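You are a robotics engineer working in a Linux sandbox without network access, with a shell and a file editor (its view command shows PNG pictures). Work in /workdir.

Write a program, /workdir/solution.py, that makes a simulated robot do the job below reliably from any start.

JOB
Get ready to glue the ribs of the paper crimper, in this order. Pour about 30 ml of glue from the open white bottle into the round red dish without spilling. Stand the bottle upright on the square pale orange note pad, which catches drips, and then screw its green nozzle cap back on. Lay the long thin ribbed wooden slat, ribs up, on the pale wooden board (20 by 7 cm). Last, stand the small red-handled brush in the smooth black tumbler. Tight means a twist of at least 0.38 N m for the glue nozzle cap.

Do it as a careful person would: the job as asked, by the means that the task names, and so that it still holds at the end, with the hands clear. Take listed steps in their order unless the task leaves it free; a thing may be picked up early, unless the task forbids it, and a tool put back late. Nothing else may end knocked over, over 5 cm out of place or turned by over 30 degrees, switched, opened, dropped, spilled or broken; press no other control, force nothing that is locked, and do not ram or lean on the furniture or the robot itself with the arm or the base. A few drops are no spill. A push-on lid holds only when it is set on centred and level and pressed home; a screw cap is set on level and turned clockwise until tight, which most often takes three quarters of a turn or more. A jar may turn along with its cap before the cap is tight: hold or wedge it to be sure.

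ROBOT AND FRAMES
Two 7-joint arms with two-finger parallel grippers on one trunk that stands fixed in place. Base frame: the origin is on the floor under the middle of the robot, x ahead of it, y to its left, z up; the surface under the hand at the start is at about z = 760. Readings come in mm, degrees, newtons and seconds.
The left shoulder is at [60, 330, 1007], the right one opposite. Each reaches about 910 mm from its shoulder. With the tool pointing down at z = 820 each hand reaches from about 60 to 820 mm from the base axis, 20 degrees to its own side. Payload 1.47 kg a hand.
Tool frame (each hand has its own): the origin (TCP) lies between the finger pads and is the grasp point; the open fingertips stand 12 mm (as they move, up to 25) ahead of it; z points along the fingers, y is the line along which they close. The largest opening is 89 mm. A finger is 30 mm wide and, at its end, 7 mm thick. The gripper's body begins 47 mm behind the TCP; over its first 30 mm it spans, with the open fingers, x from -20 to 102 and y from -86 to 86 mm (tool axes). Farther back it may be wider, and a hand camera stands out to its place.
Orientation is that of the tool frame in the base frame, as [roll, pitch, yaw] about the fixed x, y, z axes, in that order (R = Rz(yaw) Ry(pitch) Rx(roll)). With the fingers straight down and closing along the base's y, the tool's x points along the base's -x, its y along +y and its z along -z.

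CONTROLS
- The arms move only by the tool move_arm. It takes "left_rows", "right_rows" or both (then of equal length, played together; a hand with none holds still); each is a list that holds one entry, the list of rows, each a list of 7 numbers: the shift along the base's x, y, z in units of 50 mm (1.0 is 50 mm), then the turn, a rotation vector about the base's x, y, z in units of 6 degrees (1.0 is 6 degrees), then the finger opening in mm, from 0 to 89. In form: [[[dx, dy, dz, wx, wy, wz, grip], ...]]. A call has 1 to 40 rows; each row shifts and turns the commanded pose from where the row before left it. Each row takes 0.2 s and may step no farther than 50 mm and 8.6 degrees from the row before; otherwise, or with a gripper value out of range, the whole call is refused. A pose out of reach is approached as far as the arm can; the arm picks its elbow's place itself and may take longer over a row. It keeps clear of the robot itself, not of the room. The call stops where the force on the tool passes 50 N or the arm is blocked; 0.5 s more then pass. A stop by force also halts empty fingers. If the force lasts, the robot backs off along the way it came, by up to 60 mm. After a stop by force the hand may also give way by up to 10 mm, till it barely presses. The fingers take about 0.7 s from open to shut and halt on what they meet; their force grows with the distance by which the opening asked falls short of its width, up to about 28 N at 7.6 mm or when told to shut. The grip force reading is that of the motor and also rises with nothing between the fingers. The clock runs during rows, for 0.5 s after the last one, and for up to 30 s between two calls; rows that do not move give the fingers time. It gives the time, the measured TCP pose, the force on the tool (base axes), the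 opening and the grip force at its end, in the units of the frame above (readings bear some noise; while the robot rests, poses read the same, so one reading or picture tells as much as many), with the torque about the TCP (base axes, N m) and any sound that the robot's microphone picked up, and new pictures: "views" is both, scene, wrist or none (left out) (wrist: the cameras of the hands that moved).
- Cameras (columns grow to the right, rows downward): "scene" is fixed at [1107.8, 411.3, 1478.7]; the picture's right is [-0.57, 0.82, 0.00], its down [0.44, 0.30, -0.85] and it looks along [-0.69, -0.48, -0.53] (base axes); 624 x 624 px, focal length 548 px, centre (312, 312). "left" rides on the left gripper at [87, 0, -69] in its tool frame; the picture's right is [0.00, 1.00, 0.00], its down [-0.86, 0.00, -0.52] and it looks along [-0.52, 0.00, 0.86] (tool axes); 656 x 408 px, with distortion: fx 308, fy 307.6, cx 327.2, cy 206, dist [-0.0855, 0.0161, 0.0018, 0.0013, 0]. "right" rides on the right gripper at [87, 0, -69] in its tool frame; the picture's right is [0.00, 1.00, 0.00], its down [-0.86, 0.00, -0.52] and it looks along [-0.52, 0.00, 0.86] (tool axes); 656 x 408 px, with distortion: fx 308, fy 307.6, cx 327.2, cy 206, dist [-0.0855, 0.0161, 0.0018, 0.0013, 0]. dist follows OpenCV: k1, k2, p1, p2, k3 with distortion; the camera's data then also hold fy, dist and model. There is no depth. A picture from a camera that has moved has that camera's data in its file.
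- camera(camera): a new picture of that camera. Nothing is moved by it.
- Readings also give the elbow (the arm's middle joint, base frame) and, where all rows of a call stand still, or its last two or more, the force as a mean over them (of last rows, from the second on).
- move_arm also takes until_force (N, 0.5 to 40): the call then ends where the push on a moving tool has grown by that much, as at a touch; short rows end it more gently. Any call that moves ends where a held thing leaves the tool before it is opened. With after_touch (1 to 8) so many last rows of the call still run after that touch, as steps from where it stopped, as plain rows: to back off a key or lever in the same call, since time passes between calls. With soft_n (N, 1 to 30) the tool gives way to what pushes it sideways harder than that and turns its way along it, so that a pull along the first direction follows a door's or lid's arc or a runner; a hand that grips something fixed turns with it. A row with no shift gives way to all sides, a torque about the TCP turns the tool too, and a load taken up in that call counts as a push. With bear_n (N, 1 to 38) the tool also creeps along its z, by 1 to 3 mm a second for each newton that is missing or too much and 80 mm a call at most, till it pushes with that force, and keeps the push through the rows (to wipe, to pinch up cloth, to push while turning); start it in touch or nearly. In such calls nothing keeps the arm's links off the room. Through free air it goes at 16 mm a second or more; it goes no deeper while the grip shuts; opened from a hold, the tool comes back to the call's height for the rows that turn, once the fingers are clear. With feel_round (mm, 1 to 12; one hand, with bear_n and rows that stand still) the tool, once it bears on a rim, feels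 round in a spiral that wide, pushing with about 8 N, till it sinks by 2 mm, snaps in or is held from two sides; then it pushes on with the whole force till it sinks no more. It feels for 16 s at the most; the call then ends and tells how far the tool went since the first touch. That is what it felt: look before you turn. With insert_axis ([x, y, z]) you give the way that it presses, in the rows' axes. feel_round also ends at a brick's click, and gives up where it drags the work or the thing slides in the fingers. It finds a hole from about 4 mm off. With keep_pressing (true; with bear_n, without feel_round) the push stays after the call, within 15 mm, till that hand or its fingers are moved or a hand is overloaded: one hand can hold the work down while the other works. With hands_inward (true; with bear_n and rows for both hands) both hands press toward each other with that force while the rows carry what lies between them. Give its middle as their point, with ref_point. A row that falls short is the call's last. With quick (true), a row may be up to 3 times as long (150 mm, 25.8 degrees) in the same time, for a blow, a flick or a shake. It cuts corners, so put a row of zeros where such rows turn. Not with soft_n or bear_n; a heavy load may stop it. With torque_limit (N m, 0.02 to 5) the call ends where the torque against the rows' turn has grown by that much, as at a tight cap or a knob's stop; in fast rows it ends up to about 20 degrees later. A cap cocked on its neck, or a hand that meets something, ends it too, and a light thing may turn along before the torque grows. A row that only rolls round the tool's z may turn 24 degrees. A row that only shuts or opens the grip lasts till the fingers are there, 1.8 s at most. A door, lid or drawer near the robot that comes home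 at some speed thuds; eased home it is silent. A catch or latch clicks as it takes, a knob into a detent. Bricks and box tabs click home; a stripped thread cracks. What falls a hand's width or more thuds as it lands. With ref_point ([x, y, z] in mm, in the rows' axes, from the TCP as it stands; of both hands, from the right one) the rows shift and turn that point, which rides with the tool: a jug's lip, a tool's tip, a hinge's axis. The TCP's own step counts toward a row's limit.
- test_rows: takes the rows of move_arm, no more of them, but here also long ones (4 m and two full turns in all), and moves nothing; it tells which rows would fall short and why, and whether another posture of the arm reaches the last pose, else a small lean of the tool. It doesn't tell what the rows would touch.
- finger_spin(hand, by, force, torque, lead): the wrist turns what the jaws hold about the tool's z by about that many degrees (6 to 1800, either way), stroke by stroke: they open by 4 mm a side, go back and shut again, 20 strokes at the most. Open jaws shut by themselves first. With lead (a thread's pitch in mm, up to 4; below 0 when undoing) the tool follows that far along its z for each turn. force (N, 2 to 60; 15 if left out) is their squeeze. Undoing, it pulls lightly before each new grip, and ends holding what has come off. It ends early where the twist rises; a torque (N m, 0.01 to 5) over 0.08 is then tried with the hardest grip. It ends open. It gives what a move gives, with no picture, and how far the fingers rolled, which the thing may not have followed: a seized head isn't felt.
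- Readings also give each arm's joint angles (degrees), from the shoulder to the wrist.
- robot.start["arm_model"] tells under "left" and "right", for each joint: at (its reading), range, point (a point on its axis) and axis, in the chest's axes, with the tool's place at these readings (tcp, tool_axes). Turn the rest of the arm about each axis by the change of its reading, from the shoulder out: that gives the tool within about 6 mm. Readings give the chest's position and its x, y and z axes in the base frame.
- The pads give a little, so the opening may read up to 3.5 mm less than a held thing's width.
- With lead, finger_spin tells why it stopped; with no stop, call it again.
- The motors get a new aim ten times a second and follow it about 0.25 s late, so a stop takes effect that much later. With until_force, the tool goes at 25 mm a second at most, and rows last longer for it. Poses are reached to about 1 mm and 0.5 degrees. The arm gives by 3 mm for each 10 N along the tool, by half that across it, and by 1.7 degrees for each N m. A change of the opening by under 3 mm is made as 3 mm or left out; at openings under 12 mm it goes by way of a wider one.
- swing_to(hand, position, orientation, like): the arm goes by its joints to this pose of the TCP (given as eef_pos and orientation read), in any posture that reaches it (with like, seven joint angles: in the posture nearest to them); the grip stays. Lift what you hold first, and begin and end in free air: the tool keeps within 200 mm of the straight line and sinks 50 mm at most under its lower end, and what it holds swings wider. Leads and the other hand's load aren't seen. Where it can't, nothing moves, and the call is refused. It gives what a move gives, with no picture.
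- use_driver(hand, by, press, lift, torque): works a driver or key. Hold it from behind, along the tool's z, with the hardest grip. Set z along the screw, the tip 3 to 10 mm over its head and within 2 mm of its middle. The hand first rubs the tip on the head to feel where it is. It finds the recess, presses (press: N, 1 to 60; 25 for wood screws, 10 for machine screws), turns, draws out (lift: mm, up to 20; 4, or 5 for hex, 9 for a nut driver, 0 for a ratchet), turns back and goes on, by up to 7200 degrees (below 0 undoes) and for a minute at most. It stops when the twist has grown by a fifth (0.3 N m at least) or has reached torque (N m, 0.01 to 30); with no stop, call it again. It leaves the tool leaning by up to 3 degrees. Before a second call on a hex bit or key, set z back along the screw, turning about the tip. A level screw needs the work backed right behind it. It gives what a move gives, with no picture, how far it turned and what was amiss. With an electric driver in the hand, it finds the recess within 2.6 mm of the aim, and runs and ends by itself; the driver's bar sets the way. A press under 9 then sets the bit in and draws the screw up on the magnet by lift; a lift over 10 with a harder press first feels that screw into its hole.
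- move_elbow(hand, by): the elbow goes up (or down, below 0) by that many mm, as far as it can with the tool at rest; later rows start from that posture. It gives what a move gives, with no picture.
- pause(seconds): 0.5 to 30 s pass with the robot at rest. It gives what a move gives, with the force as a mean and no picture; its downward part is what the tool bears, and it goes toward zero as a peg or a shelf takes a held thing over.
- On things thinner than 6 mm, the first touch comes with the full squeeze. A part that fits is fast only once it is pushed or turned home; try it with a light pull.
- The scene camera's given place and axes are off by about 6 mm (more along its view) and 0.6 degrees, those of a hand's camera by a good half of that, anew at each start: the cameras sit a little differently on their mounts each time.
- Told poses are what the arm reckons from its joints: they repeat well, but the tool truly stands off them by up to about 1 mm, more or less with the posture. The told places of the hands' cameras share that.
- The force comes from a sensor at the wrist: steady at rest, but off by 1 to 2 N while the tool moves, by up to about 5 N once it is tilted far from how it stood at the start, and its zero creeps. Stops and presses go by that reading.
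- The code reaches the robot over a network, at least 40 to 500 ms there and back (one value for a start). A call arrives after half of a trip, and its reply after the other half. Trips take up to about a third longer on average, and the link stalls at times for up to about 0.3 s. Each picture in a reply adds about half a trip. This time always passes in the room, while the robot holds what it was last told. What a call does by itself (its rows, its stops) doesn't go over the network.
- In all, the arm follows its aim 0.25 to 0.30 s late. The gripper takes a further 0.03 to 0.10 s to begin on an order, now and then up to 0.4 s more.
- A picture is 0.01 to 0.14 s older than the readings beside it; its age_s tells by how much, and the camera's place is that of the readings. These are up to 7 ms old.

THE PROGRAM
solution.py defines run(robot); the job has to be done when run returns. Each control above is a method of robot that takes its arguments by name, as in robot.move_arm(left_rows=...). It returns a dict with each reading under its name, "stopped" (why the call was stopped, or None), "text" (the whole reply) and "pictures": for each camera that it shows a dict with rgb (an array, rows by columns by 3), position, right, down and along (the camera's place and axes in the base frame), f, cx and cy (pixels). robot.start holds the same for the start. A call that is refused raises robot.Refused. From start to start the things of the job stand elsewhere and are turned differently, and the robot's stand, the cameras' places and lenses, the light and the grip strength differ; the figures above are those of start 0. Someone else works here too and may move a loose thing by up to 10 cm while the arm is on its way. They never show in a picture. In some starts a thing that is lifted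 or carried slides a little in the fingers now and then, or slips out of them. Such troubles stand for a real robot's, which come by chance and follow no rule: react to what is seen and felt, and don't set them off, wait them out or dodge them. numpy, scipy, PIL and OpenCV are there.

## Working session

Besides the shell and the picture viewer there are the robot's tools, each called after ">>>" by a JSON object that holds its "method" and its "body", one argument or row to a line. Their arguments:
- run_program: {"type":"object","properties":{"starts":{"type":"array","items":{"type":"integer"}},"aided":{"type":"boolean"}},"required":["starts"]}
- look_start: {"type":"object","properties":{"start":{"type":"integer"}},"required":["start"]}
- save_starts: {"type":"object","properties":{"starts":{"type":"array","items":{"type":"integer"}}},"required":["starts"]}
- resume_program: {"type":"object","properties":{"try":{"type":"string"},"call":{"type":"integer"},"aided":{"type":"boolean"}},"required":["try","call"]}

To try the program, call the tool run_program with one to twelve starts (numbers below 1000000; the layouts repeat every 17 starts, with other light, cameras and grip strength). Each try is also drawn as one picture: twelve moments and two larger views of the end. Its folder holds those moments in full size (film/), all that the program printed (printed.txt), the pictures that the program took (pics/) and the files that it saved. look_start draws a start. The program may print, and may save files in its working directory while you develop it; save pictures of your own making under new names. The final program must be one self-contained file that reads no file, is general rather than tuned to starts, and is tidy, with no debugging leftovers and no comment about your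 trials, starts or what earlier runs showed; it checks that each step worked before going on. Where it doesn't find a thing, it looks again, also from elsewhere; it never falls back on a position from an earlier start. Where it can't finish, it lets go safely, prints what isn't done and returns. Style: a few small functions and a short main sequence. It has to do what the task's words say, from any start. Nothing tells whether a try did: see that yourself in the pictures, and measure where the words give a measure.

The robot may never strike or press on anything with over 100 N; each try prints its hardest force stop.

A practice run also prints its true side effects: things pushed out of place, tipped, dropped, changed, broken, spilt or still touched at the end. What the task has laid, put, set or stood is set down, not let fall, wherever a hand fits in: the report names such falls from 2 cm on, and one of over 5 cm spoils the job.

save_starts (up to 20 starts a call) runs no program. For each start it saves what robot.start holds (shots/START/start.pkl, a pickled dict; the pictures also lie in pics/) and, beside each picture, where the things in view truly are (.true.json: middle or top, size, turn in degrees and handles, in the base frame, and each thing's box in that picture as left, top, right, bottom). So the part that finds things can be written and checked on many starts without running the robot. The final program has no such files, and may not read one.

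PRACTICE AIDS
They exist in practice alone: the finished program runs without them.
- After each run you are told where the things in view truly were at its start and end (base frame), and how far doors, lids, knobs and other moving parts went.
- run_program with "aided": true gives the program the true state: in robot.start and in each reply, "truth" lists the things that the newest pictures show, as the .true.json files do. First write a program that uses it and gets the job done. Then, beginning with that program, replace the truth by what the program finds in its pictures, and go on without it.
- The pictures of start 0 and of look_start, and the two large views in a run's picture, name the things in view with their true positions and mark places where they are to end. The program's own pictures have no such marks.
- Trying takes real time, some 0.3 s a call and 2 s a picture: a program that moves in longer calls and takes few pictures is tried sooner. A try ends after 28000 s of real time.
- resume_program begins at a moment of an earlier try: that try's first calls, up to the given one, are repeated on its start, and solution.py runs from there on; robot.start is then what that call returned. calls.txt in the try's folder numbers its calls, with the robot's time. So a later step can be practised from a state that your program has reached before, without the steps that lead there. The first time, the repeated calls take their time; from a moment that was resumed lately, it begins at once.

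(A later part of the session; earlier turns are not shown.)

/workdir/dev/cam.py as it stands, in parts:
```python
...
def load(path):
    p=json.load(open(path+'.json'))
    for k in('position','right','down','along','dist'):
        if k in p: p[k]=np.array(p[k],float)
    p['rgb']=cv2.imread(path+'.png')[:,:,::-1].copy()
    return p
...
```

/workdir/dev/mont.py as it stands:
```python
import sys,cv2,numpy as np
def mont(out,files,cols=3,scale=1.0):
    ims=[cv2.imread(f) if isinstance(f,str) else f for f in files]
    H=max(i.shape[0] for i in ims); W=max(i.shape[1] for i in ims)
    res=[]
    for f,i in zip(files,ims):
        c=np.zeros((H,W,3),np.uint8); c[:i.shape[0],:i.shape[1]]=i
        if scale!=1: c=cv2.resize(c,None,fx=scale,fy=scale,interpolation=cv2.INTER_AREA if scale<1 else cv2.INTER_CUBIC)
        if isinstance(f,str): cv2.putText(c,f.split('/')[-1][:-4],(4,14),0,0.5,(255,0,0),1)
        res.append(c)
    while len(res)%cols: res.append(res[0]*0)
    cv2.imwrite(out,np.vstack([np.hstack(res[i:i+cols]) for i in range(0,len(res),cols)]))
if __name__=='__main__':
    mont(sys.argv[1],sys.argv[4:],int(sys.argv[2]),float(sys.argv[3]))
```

```bash
cd /workdir; python dev/mont.py my/m.png 2 1.0 shots/0/pics/000_left.png shots/0/pics/000_right.png shots/7/pics/000_left.png shots/7/pics/000_right.png; cat runs/003_start8/calls.txt | cut -c1-150 | head -30; python - <<'E'
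import pickle
for s in range(17):
    st=pickle.load(open(f'/workdir/shots/{s}/start.pkl','rb'))
    print(s,st['left_eef_pos'],st['left_orientation'],st['right_eef_pos'],st['right_orientation'],st['left_joint angles'],st['right_joint angles'],st['chest position'])
print(st['arm_model'])
E
```

```text
1 2.8 s move_arm
2 8.6 s swing_to
3 10.3 s move_arm
4 14.1 s swing_to
5 15.4 s move_arm
6 17.1 s move_arm
7 19.8 s pause
8 21.1 s move_arm
9 22.8 s move_arm
10 25.7 s pause
11 28.4 s pause
12 31.0 s pause
13 35.1 s move_arm
14 38.0 s pause
15 40.7 s pause
16 43.4 s pause
17 44.9 s move_arm
18 46.4 s move_arm
19 47.9 s move_arm
20 49.4 s move_arm
21 50.9 s move_arm
22 53.5 s pause
23 56.2 s pause
24 56.4 s camera
25 56.7 s camera
26 58.1 s move_arm
27 60.8 s pause
28 63.4 s pause
29 63.6 s camera
30 63.9 s camera
0 [371.9, 122.6, 1152.5] [-180.0, 0.0, -179.9] [362.8, -147.4, 1185.9] [-180.0, 0.0, -179.9] [49.7, -18.2, -12.6, 104.3, -3.9, 93.5, -142.4] [57.4, -21.0, -19.0, 100.0, -6.8, 99.8, -141.7] [0.0, -0.0, 1007.2]
1 [416.3, 201.7, 1104.6] [179.9, 0.0, 179.9] [337.9, -198.2, 1201.1] [-180.0, -0.1, -180.0] [87.1, -33.4, -48.1, 111.9, -24.3, 91.8, -136.7] [69.8, -31.7, -26.6, 102.4, -14.1, 106.1, -137.3] [0.0, -0.1, 1006.8]
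2 [373.3, 117.8, 1199.5] [-179.9, 0.0, -179.9] [391.3, -247.0, 1113.4] [180.0, 0.0, -180.0] [59.2, -14.9, -19.7, 92.6, -5.0, 101.3, -140.9] [76.7, -39.3, -41.0, 116.0, -24.7, 95.3, -139.5] [0.0, -0.1, 1007.0]
3 [358.9, 596.1, 1110.0] [-179.9, 0.0, -179.9] [347.8, -178.4, 1169.2] [-180.0, 0.2, -179.8] [-39.0, -14.6, -2.2, 108.6, -0.5, 86.0, 138.9] [69.8, -30.8, -27.2, 107.7, -13.9, 99.8, -136.6] [0.1, -0.0, 1007.0]
4 [378.4, 102.0, 1150.0] [180.0, 0.1, -179.9] [361.3, -152.6, 1137.6] [-180.0, 0.1, 180.0] [43.9, -14.7, -6.7, 101.9, -1.8, 92.6, -142.6] [56.5, -24.9, -19.0, 111.3, -7.9, 92.3, -141.1] [0.0, 0.1, 1007.0]
5 [340.8, 192.4, 1180.5] [179.9, 0.0, 179.9] [366.6, -137.2, 1186.3] [-180.0, 0.2, -179.8] [72.9, -33.3, -28.5, 106.5, -15.6, 103.1, -135.2] [60.0, -19.6, -20.6, 98.7, -7.0, 99.5, -140.9] [-0.0, 0.1, 1007.0]
6 [362.4, 148.3, 1136.3] [-180.0, 0.0, 180.0] [371.4, -124.7, 1144.1] [-180.0, 0.0, -180.0] [50.3, -23.5, -14.3, 111.2, -5.7, 91.7, -143.1] [55.8, -19.5, -17.4, 106.4, -5.7, 92.3, -140.8] [0.1, -0.2, 1007.2]
7 [356.3, 162.5, 1122.4] [180.0, 0.0, -179.9] [347.1, -181.2, 1204.6] [-180.0, 0.0, -179.9] [69.8, -30.3, -28.3, 115.4, -13.9, 91.8, -135.6] [70.4, -28.0, -27.3, 99.5, -12.9, 105.4, -137.7] [-0.1, -0.1, 1006.8]
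8 [320.3, 22.9, 1136.7] [-180.0, 0.0, -179.8] [354.8, -296.4, 1122.9] [179.8, 0.1, -179.8] [38.4, -13.4, 9.6, 102.9, 2.2, 90.3, -132.2] [74.8, -51.1, -37.1, 119.4, -28.8, 103.4, -138.0] [0.0, -0.1, 1006.8]
9 [360.8, 152.5, 1104.6] [-180.0, 0.0, -180.0] [353.2, -170.2, 1142.3] [179.9, 0.1, -180.0] [63.0, -27.5, -24.1, 117.8, -10.9, 87.7, -138.2] [69.1, -30.7, -27.5, 112.4, -13.7, 95.1, -136.2] [-0.1, 0.0, 1007.0]
10 [379.9, 97.0, 1112.5] [-180.0, 0.0, -179.7] [400.3, -233.4, 1107.5] [179.9, -0.2, 179.8] [48.8, -15.6, -10.6, 108.9, -2.9, 86.5, -141.0] [85.7, -41.1, -45.7, 114.8, -28.0, 95.9, -134.8] [-0.1, 0.1, 1007.1]
11 [358.2, 158.4, 1105.7] [-180.0, 0.1, 180.0] [356.5, -162.5, 1148.2] [180.0, 0.0, 180.0] [76.1, -32.2, -32.7, 118.0, -16.8, 89.9, -132.4] [61.5, -27.0, -22.5, 110.4, -10.0, 94.8, -139.6] [0.1, 0.1, 1007.0]
12 [516.9, 81.5, 1115.9] [-180.0, 0.0, 180.0] [320.0, -225.8, 1199.1] [179.9, 0.0, -179.9] [6.3, 10.6, 25.8, 80.6, -4.7, 89.8, -148.2] [70.3, -38.1, -25.9, 106.0, -16.4, 108.4, -136.1] [-0.0, 0.1, 1007.1]
13 [379.8, 96.7, 1114.1] [180.0, 0.0, -179.9] [360.7, -151.8, 1103.7] [-179.9, 0.0, -179.9] [56.3, -16.1, -16.8, 108.6, -4.6, 86.8, -139.5] [62.1, -27.3, -23.4, 117.9, -10.5, 87.5, -138.6] [-0.0, -0.0, 1006.9]
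14 [378.3, 101.6, 1151.7] [180.0, 0.1, -179.8] [342.0, -190.1, 1122.4] [179.9, 0.1, -180.0] [43.8, -14.7, -6.6, 101.7, -1.7, 92.8, -142.5] [68.3, -36.1, -27.4, 118.8, -15.8, 93.9, -135.5] [-0.2, 0.0, 1007.2]
15 [364.0, 144.2, 1118.3] [-180.0, 0.0, 180.0] [347.5, -180.9, 1131.7] [-180.0, 0.0, -180.0] [63.1, -25.3, -23.6, 114.0, -9.9, 89.4, -138.4] [68.6, -33.5, -27.5, 115.8, -14.8, 94.5, -135.9] [-0.2, 0.0, 1006.8]
16 [358.7, 157.5, 1102.4] [-180.0, 0.0, -179.9] [359.9, -155.1, 1140.2] [180.0, 0.1, -180.0] [49.9, -26.4, -14.9, 119.0, -6.6, 86.7, -143.1] [61.6, -26.1, -22.5, 111.1, -9.7, 93.2, -139.4] [-0.0, -0.1, 1007.1]
{'left': {'at': [49.85, -26.42, -14.87, 118.96, -6.57, 86.74, -143.1], 'range': [[-175.0, 175.0], [-116.0, 118.0], [-175.0, 175.0], [-3.0, 181.0], [-175.0, 175.0], [-95.0, 178.0], [-175.0, 175.0]], 'point': [[60.0, 330.0, 0.0], [60.0, 330.0, 0.0], [-24.1, 429.7, 262.4], [15.5, 403.6, 285.0], [298.0, 202.9, 342.2], [298.0, 202.9, 342.2], [358.7, 157.4, 245.2]], 'axis': [[0.0, 0.0, -1.0], [0.7644, 0.6447, 0.0], [0.2869, -0.3402, -0.8955], [0.5907, 0.7988, -0.1142], [-0.7988, 0.5989, 0.0572], [0.5999, 0.8001, 0.0], [0.0002, -0.0002, 1.0]], 'slides': [False, False, False, False, False, False, False], 'tcp': [358.7, 157.4, 95.4], 'tool_axes': [[-1.0, -0.0007, 0.0002], [-0.0007, 1.0, 0.0002], [-0.0002, 0.0002, -1.0]]}, 'right': {'at': [61.6, -26.11, -22.54, 111.09, -9.74, 93.15, -139.36], 'range': [[-175.0, 175.0], [-116.0, 118.0], [-175.0, 175.0], [-3.0, 181.0], [-175.0, 175.0], [-95.0, 178.0], [-175.0, 175.0]], 'point': [[60.0, -330.0, 0.0], [60.0, -330.0, 0.0], [-1.3, -443.4, 263.1], [37.1, -414.7, 284.4], [301.9, -204.8, 380.0], [301.9, -204.8, 380.0], [359.7, -155.3, 283.1]], 'axis': [[0.0, 0.0, 1.0], [-0.8797, 0.4756, 0.0], [-0.2093, -0.3872, 0.8979], [-0.6488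, 0.742, 0.1687], [0.7579, 0.65, 0.0563], [-0.651, 0.7591, -0.0002], [0.0011, 0.0007, -1.0]], 'slides': [False, False, False, False, False, False, False], 'tcp': [359.9, -155.2, 133.3], 'tool_axes': [[-1.0, 0.0004, -0.0011], [0.0004, 1.0, 0.0007], [0.0011, 0.0007, -1.0]]}}
```

View /workdir/my/m.png

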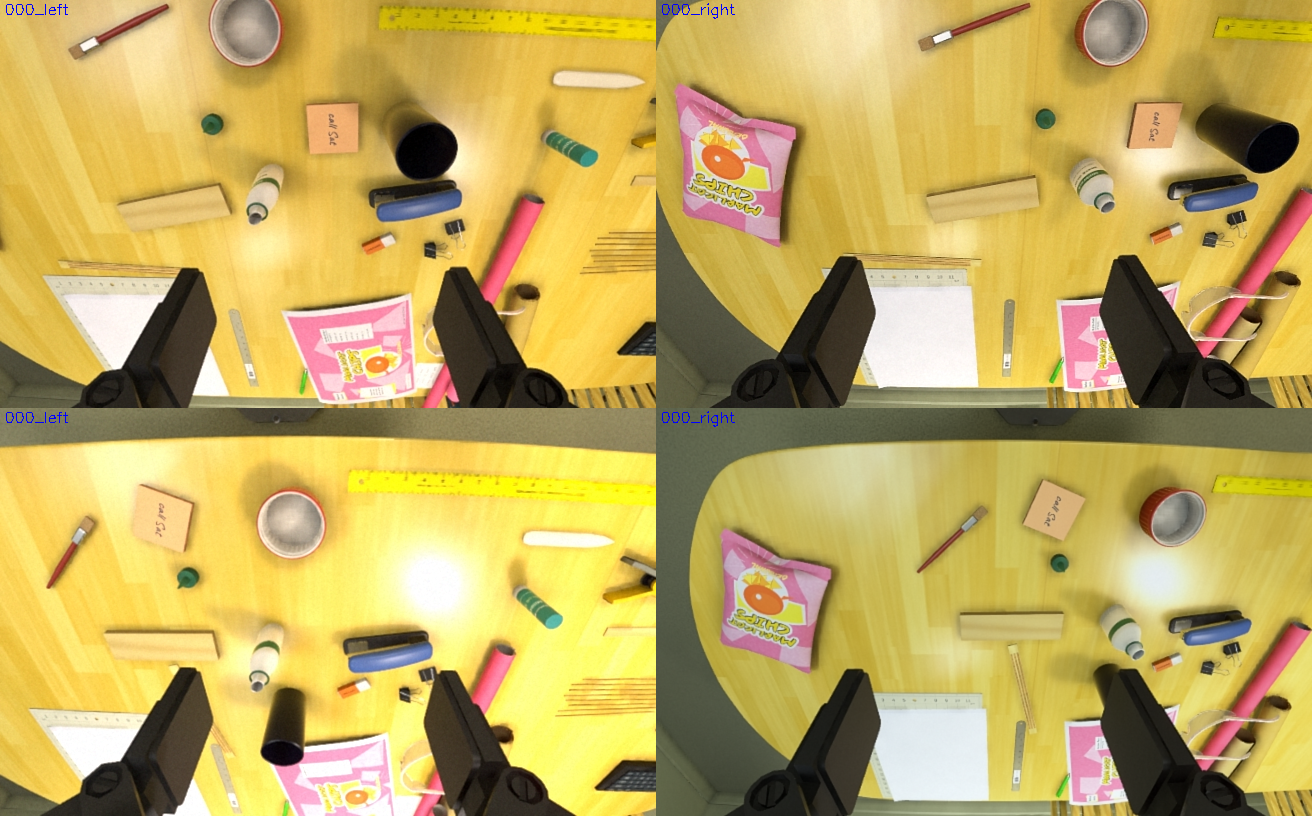

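```bash
mkdir -p /workdir/src && cd /workdir && cat > src/a_geometry.py <<'E'
"""Gets ready to glue the crimper's ribs: pours glue, caps the bottle, lays out the slat, stands up the brush.

Lengths are in mm and angles in degrees. A pose is a pair (position, rotation matrix) in the base frame.
"""
from collections import namedtuple

import cv2
import numpy as np
from scipy import ndimage, optimize
from scipy.spatial.transform import Rotation

TABLE = 760.0
UP = np.array([0.0, 0.0, 1.0])
HANDS = ("left", "right")
OPEN = 89.0
HOVER = TABLE + 250
RANDOM = np.random.default_rng(0)


class Trouble(Exception):
    """A step did not go as planned and has to be begun again."""


# ---------------------------------------------------------------- geometry

def column(value):
    return np.asarray(value, float)[..., None]


def level(heading):
    """The horizontal unit vector with this heading."""
    angle = np.radians(heading)
    return np.stack([np.cos(angle), np.sin(angle), 0 * angle], -1)


def bearing(vector):
    return np.degrees(np.arctan2(vector[..., 1], vector[..., 0]))


def wrap(angle, period=360):
    return (angle + period / 2) % period - period / 2


def at_height(point, z):
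    return point * [1, 1, 0] + column(z) * UP


def attitude(heading, pitch):
    """Tool axes that point along heading, pitched down, and close horizontally; the camera is above or ahead."""
    ahead, angle = level(heading), column(np.radians(pitch))
    z = np.cos(angle) * ahead - np.sin(angle) * UP
    x = np.sin(angle) * ahead + np.cos(angle) * UP
    return np.stack([x, np.cross(z, x), z], -1)


def turned(axes, vector):
    return np.einsum("...ij,...j->...i", axes, vector)


def turn_between(first, second):
    return Rotation.from_matrix(second @ np.swapaxes(first, -1, -2)).as_rotvec(degrees=True)


def turn_matrix(vector):
    return Rotation.from_rotvec(vector, degrees=True).as_matrix()


def length(vector):
    return np.linalg.norm(vector, axis=-1)

E
cat > src/b_planner.py <<'E'

# ---------------------------------------------------------------- arm model and planning

FINGER_BALLS = [(0, 4, 8, 14), (0, 6, -16, 15)]
LINK_BALLS = [(0, 22, -45, 15), (0, 26, -70, 16)]
BODY_BALLS = [(0, 27, -68, 24), (0, -27, -68, 24), (0, 18, -105, 35), (0, -18, -105, 35), (0, 0, -145, 48),
              (-38, 0, -90, 20), (-38, 0, -108, 20), (93, 0, -79, 21), (0, 0, -190, 43), (0, 0, -228, 42),
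              (0, 0, -265, 42)]
FINGERS = 2 * len(FINGER_BALLS)
TRUNK = [(-50, 0, 50, 2000), (60, 330, 70, 1000), (60, -330, 70, 1000)]
STRETCH = 647

Plan = namedtuple("Plan", "cost hand choice joints last")


def tool_balls(opening):
    """Spheres (x, y, z, radius) that cover the gripper, in the tool frame; the fingers come first."""
    jaws = [(x, side * (y + opening / 2), z, r) for x, y, z, r in FINGER_BALLS + LINK_BALLS for side in (1, -1)]
    return np.array(jaws + BODY_BALLS)


class Arm:
    """The kinematics of one arm, for many sets of joint angles at once."""

    def __init__(self, start, hand):
        model, chest = start["arm_model"][hand], np.array(start["chest position"])
        self.sign = 1 if hand == "left" else -1
        self.zero, self.limits = np.array(model["at"]), np.array(model["range"])
        self.points, self.axes = np.array(model["point"]) + chest, np.array(model["axis"])
        self.tcp, self.tool = np.array(model["tcp"]) + chest, np.array(model["tool_axes"]).T

    def forward(self, joints):
        """The tool's position and axes, and a point and the direction of each joint's axis."""
        turn, shift, points, axes = np.tile(np.eye(3), (len(joints), 1, 1)), 0, [], []
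        for angle, point, axis in zip((joints - self.zero).T, self.points, self.axes):
            points.append(turn @ point + shift)
            axes.append(turn @ axis)
            turn = turn @ turn_matrix(column(angle) * axis / length(axis))
            shift = points[-1] - turn @ point
        return turn @ self.tcp + shift, turn @ self.tool, np.stack(points, 1), np.stack(axes, 1)

    def follow(self, joints, position, axes, steps):
        """Moves the joints to a pose with the least motion, as the robot does; gives them and the miss."""
        for _ in range(steps):
            tcp, tool, points, hinges = self.forward(joints)
            miss = np.hstack([position - tcp, 150 * np.cross(tool, axes, axis=1).sum(2)])
            rates = np.concatenate([np.cross(hinges, tcp[:, None] - points), 300 * hinges], 2)
            pull = np.linalg.solve(rates.transpose(0, 2, 1) @ rates + 20 * np.eye(6), miss[..., None])
            step = np.degrees(rates @ pull)[..., 0]
            joints = joints + step / np.maximum(1, abs(step).max(1, keepdims=True) / 40)
        return joints, length(miss) + 1000 * (np.einsum("nij,nij->n", tool, axes) < 2)

    def hull(self, joints, opening):
        """Centres and radii of spheres that cover the gripper and the arm, and the stretch of the arm."""
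        tcp, tool, points, hinges = self.forward(joints)
        shoulder, elbow, wrist = points[:, 1], points[:, 3], points[:, 5]
        upper, knee, fore, side = (self.sign * hinges[:, i] for i in (2, 3, 4, 5))
        links = [(wrist, 48), (wrist + 65 * side, 46), (wrist + 65 * side + 60 * fore, 42),
                 (wrist + 40 * side + 120 * fore, 45), (wrist + 180 * fore, 46), (wrist + 240 * fore, 48),
                 (wrist + 300 * fore, 52), (elbow, 55), (elbow + 65 * knee, 50), (shoulder - 200 * upper, 58),
                 (shoulder - 120 * upper, 62)]
        balls = tool_balls(opening)
        centres = np.concatenate([tcp[:, None] + balls[:, :3] @ tool.transpose(0, 2, 1),
                                  np.stack([centre for centre, _ in links], 1)], 1)
        return centres, np.r_[balls[:, 3], [radius for _, radius in links]], length(wrist - shoulder)


def post_gap(centres, posts):
    """The distance of points from upright cylinders (x, y, radius, top)."""
    gap = np.full(centres.shape[:-1], 999.0)
    for x, y, radius, top in posts:
        out, over = np.hypot(centres[..., 0] - x, centres[..., 1] - y) - radius, centres[..., 2] - top
        gap = np.minimum(gap, np.hypot(out.clip(0), over.clip(0)) + np.maximum(out, over).clip(None, 0))
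    return gap


def ball_gap(centres, radii, others, other_radii):
    squares = (centres ** 2).sum(-1)[..., None] + (others ** 2).sum(-1)[..., None, :]
    apart = np.sqrt((squares - 2 * centres @ np.swapaxes(others, -1, -2)).clip(0))
    return (apart - radii[:, None] - other_radii).min((-1, -2))


def lack(margin, wanted):
    """A cost that is 0 with the wanted margin and 1 with none."""
    return (1 - margin / wanted).clip(0) ** 2


class Planner:
    """Searches for the posture and the free choices with which an arm can follow a route and keep clear."""

    def __init__(self, bot, hand, opening, touching):
        self.arm, self.now, self.opening, self.clutter = bot.arms[hand], bot.joints(hand), opening, bot.clutter
        other = other_hand(hand)
        self.other = bot.arms[other].hull(bot.joints(other)[None], bot.reading[other + "_width"])[:2]
        self.posts = bot.posts(without=touching)
        self.touched = [post for post in bot.posts() if post not in self.posts]

    def strain(self, joints, load=None):
        """How badly postures lack room: 0 is ample, from 10 on something touches."""
        centres, radii, stretch = self.arm.hull(joints, self.opening)
        body, body_radii, tool = centres[:, FINGERS:], radii[FINGERS:], slice(0, len(radii) - 11)
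        solid = (post_gap(centres, self.posts) - radii).min(1)
        solid = np.minimum(solid, (post_gap(centres[:, :-4], TRUNK) - radii[:-4]).min(1) - 10)
        solid = np.minimum(solid, (body[..., 2] - body_radii).min(1) - TABLE - 8)
        solid = np.minimum(solid, ball_gap(centres[:, tool], radii[tool], centres[:, -6:], radii[-6:]))
        near = np.minimum((post_gap(body, self.touched) - body_radii).min(1) + 8, ball_gap(centres, radii, *self.other))
        loose = (self.clutter(centres) - radii).min(1)
        if load is not None:
            solid = np.minimum(solid, (post_gap(load[..., :3], self.posts) - load[..., 3]).min(1))
            loose = np.minimum(loose, (self.clutter(load[..., :3]) - load[..., 3]).min(1))
        spare = np.minimum(joints - self.arm.limits[:, 0], self.arm.limits[:, 1] - joints).min(1)
        return (10 * (lack(solid, 30) + lack(near, 15) + lack(spare - 3, 15) + lack(STRETCH - stretch, 25))
                + np.minimum(4 * lack(loose, 25), 8 - loose.clip(None, 0) / 50))

    def play(self, route, choice, joints, swing):
        """The cost of each choice, with the joints at the route's first and last pose."""
        count, load = len(joints), route(**choice).get("load")
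        poses = [(np.broadcast_to(p, (count, 3)), np.broadcast_to(r, (count, 3, 3))) for p, r in route(**choice)["poses"]]
        cost = np.zeros(count)
        if swing:
            joints, miss = self.arm.follow(joints, *poses[0], 22)
            joints = wrap(joints - self.arm.limits.mean(1)) + self.arm.limits.mean(1)
            cost = np.where(miss < 1, self.strain(joints), 99)
            for share in np.linspace(0.15, 0.85, 6):
                alive = cost < 10
                between = self.now + share * (joints[alive] - self.now)
                cost[alive] = np.maximum(cost[alive], self.strain(between).clip(0, 20) / 4)
        else:
            poses.insert(0, self.arm.forward(joints)[:2])
        first = joints.copy()
        for leg, ((p0, r0), (p1, r1)) in enumerate(zip(poses, poses[1:]), swing):
            shift, turn = p1 - p0, turn_between(r0, r1)
            steps = int(max(length(shift).max() / 70, length(turn).max() / 15)) + 1
            for share in np.arange(1, steps + 1) / steps:
                i = np.flatnonzero(cost < 10)
                if len(i):
                    position, axes = p0[i] + share * shift[i], turn_matrix(share * turn[i]) @ r0[i]
                    after, miss = self.arm.follow(joints[i], position, axes, 3)
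                    balls = None
                    if load is not None and leg in load[0]:
                        balls = np.broadcast_to(load[1], (count,) + load[1].shape[-2:])[i].copy()
                        balls[..., :3] = position[:, None] + balls[..., :3] @ axes.transpose(0, 2, 1)
                    haste = abs(after - joints[i]).max(1) / (8 + length(shift[i]) / steps / 5 + length(turn[i]) / steps)
                    cost[i] = np.maximum(cost[i], self.strain(after, balls) + (miss / 2) ** 2 + 3 * (haste - 1).clip(0) ** 2)
                    joints[i] = after
        effort = abs(first - self.now).sum(1) / 1000 + route(**choice).get("dislike", 0)
        return np.where(cost < 10, cost + effort, np.inf), first, joints

    def search(self, route, options, swing, count):
        """Tries choices at random, then varies the best of them; gives those that work, the best first."""
        choice = {name: RANDOM.choice(values, count) for name, values in options.items()}
        seeds = RANDOM.uniform(*self.arm.limits.T, (count, 7)) * [0.7, 0.5, 0.7, 1, 1, 1, 1]
        seeds[:count // 8 if swing else count] = self.now
        found = []
        for _ in range(3 if swing else 1):
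            cost, first, last = self.play(route, choice, seeds, swing)
            found += [(cost[i], {name: values[i] for name, values in choice.items()}, first[i], last[i])
                      for i in np.argsort(cost)[:12] if cost[i] < np.inf]
            found.sort(key=lambda entry: entry[0])
            if found and found[0][0] < 0.6:
                break
            if found:
                count, parents = 300, [found[i] for i in RANDOM.integers(min(len(found), 12), size=300)]
                seeds = np.array([parent[2] for parent in parents]) + RANDOM.normal(0, 12, (count, 7))
            choice = {name: RANDOM.choice(values, count) for name, values in options.items()}
            for name in choice if found else ():
                choice[name] = np.where(RANDOM.random(count) < 0.3, choice[name], [parent[1][name] for parent in parents])
        return found


def other_hand(hand):
    return HANDS[hand == "left"]

E
cat > src/c_bot.py <<'E'

# ---------------------------------------------------------------- driving the robot

Thing = namedtuple("Thing", "foot yaw")
POSTS = {"bottle": (29, 158), "cap": (15, 46), "dish": (45, 46), "tumbler": (37, 125)}


class Bot:
    """The robot with its newest readings and what it knows of the things on the table."""

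    def __init__(self, robot):
        self.robot, self.reading = robot, dict(robot.start)
        self.arms = {hand: Arm(robot.start, hand) for hand in HANDS}
        self.grip = {hand: OPEN for hand in HANDS}
        self.things = {}
        self.clutter = lambda points: np.full(points.shape[:-1], 999.0)

    def call(self, control, **arguments):
        reply = getattr(self.robot, control)(**arguments)
        self.reading.update(reply)
        return reply

    def pose(self, hand):
        axes = Rotation.from_euler("xyz", self.reading[hand + "_orientation"], degrees=True).as_matrix()
        return np.array(self.reading[hand + "_eef_pos"], float), axes

    def joints(self, hand):
        return np.array(self.reading[hand + "_joint angles"], float)

    def width(self, hand):
        return self.reading[hand + "_width"]

    def posts(self, without=()):
        return [(*self.things[name].foot[:2], radius, self.things[name].foot[2] + height)
                for name, (radius, height) in POSTS.items() if name in self.things and name not in without]

    def rows(self, hand, poses, step, turn):
        rows, poses = [], [self.pose(hand)] + list(poses)
        for (p0, r0), (p1, r1) in zip(poses, poses[1:]):
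            shift, spin = p1 - p0, turn_between(r0, r1)
            count = int(max(length(shift) / step, length(spin) / turn)) + 1
            rows += [[*(shift / count / 50).tolist(), *(spin / count / 6).tolist(), float(self.grip[hand])]] * count
        return rows

    def move(self, hand, *poses, step=40, turn=8, **options):
        """Moves along straight legs. Without options, not arriving is trouble."""
        rows = self.rows(hand, poses, step, turn)
        for first in range(0, len(rows), 40):
            reply = self.call("move_arm", **{hand + "_rows": [rows[first:first + 40]]}, **options)
            if reply["stopped"]:
                break
        position, axes = self.pose(hand)
        if not options and (length(position - poses[-1][0]) > 8 or length(turn_between(axes, poses[-1][1])) > 4):
            raise Trouble(f"the {hand} hand did not arrive: {reply['stopped']}")
        return reply

    def shift(self, hand, by, **options):
        position, axes = self.pose(hand)
        return self.move(hand, (position + by, axes), **options)

    def jaws(self, hand, opening):
        self.grip[hand] = opening
        self.call("move_arm", **{hand + "_rows": [[[0, 0, 0, 0, 0, 0, float(opening)]]]})
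        return self.width(hand)

    def picture(self, camera):
        return self.call("camera", camera=camera)["pictures"][camera]

    def plans(self, hands, route, options, opening=OPEN, touching=(), swing=True, count=1200):
        """The ways to follow a route with one of these hands, the best first."""
        found = [Plan(cost, hand, choice, first, last) for hand in hands
                 for cost, choice, first, last in Planner(self, hand, opening, touching).search(route, options, swing, count)]
        if not found:
            raise Trouble("no way found that is in reach and clear")
        return sorted(found, key=lambda plan: plan.cost)

    def swing(self, hand, pose, joints):
        angles = Rotation.from_matrix(pose[1]).as_euler("xyz", degrees=True)
        self.call("swing_to", hand=hand, position=pose[0].tolist(), orientation=angles.tolist(), like=joints.tolist())

    def begin(self, hands, route, options, **how):
        """Swings the best hand to the beginning of a route; gives that hand and the route's poses."""
        for plan in self.plans(hands, route, options, **how)[:8]:
            poses = route(**plan.choice)["poses"]
            try:
                self.swing(plan.hand, poses[0], plan.joints)
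            except self.robot.Refused:
                continue
            return plan, poses
        raise Trouble("the arm cannot swing there")

E
cat > dev/fake.py <<'E'
import sys,pickle,json,time
sys.path.insert(0,'/workdir/dev')
import numpy as np
NAMES={'white glue bottle':'bottle','glue nozzle cap':'cap','glue dish':'dish','sticky notes':'pad','three-rib crimper slat':'slat','scrap board':'board','glue brush':'brush','black tumbler':'tumbler'}
def truth(s):
    T={}
    for c in('scene','left','right'):
        for x in json.load(open(f'/workdir/shots/{s}/pics/000_{c}.true.json'))['things']: T[x['name']]=x
    return T
class Robot:
    class Refused(Exception): pass
    def __init__(s,n): s.start=pickle.load(open(f'/workdir/shots/{n}/start.pkl','rb'))
def source(*parts):
    return ''.join(open(f'/workdir/src/{p}.py').read() for p in parts)
E
cat > dev/p1.py <<'E'
from fake import *
exec(source('a_geometry','b_planner','c_bot'))
b=Bot(Robot(0))
for h in HANDS:
    p,R,_,_=b.arms[h].forward(b.joints(h)[None]); print(p,b.pose(h)[0],turn_between(R[0],b.pose(h)[1]))
    print(Planner(b,h,89,()).strain(b.joints(h)[None]))
for h,s in(('left',1),('right',-1)):
  for x,y in((300,250),(480,170),(650,170)):
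    t=time.time()
    pl=b.plans([h],lambda hd:{'poses':[(np.array([x,s*y,1030.]),attitude(hd,60))],'dislike':abs(hd)/30},{'hd':[-20,-10,0,10,20]},count=300)
    print(h,x,y,time.time()-t,pl[0].cost,pl[0].choice,pl[0].joints.round())
E
python dev/p1.py
```

```text
[[ 372.07294292  122.96400576 1152.72109975]] [ 371.9  122.6 1152.5] [-0.00107691 -0.02031703 -0.02674689]
[0.]
[[ 362.40170365 -147.00003125 1186.38707768]] [ 362.8 -147.4 1185.9] [-0.05709192  0.05662104  0.00458415]
[0.]
left 300 250 0.07808637619018555 0.38724438296692193 {'hd': np.int64(0)} [ 63. -79. -17. 162. -42.  80.  58.]
left 480 170 0.0789031982421875 0.3210304683686255 {'hd': np.int64(0)} [ 44. -25. -17. 139. -31.  41.  46.]
left 650 170 0.08314251899719238 0.27934756668812155 {'hd': np.int64(0)} [ 49.   8. -34. 110.  -7.  35.  22.]
right 300 250 0.07744646072387695 0.37981912301389764 {'hd': np.int64(0)} [ 51. -77. -11. 163. -34.  73.  51.]
right 480 170 0.07900667190551758 0.35240690752532716 {'hd': np.int64(0)} [ 22. -24.   2. 141. -19.  37.  37.]
right 650 170 0.06857514381408691 0.29176065447253013 {'hd': np.int64(0)} [ 45.   7. -29. 110.  -8.  35.  23.]
```

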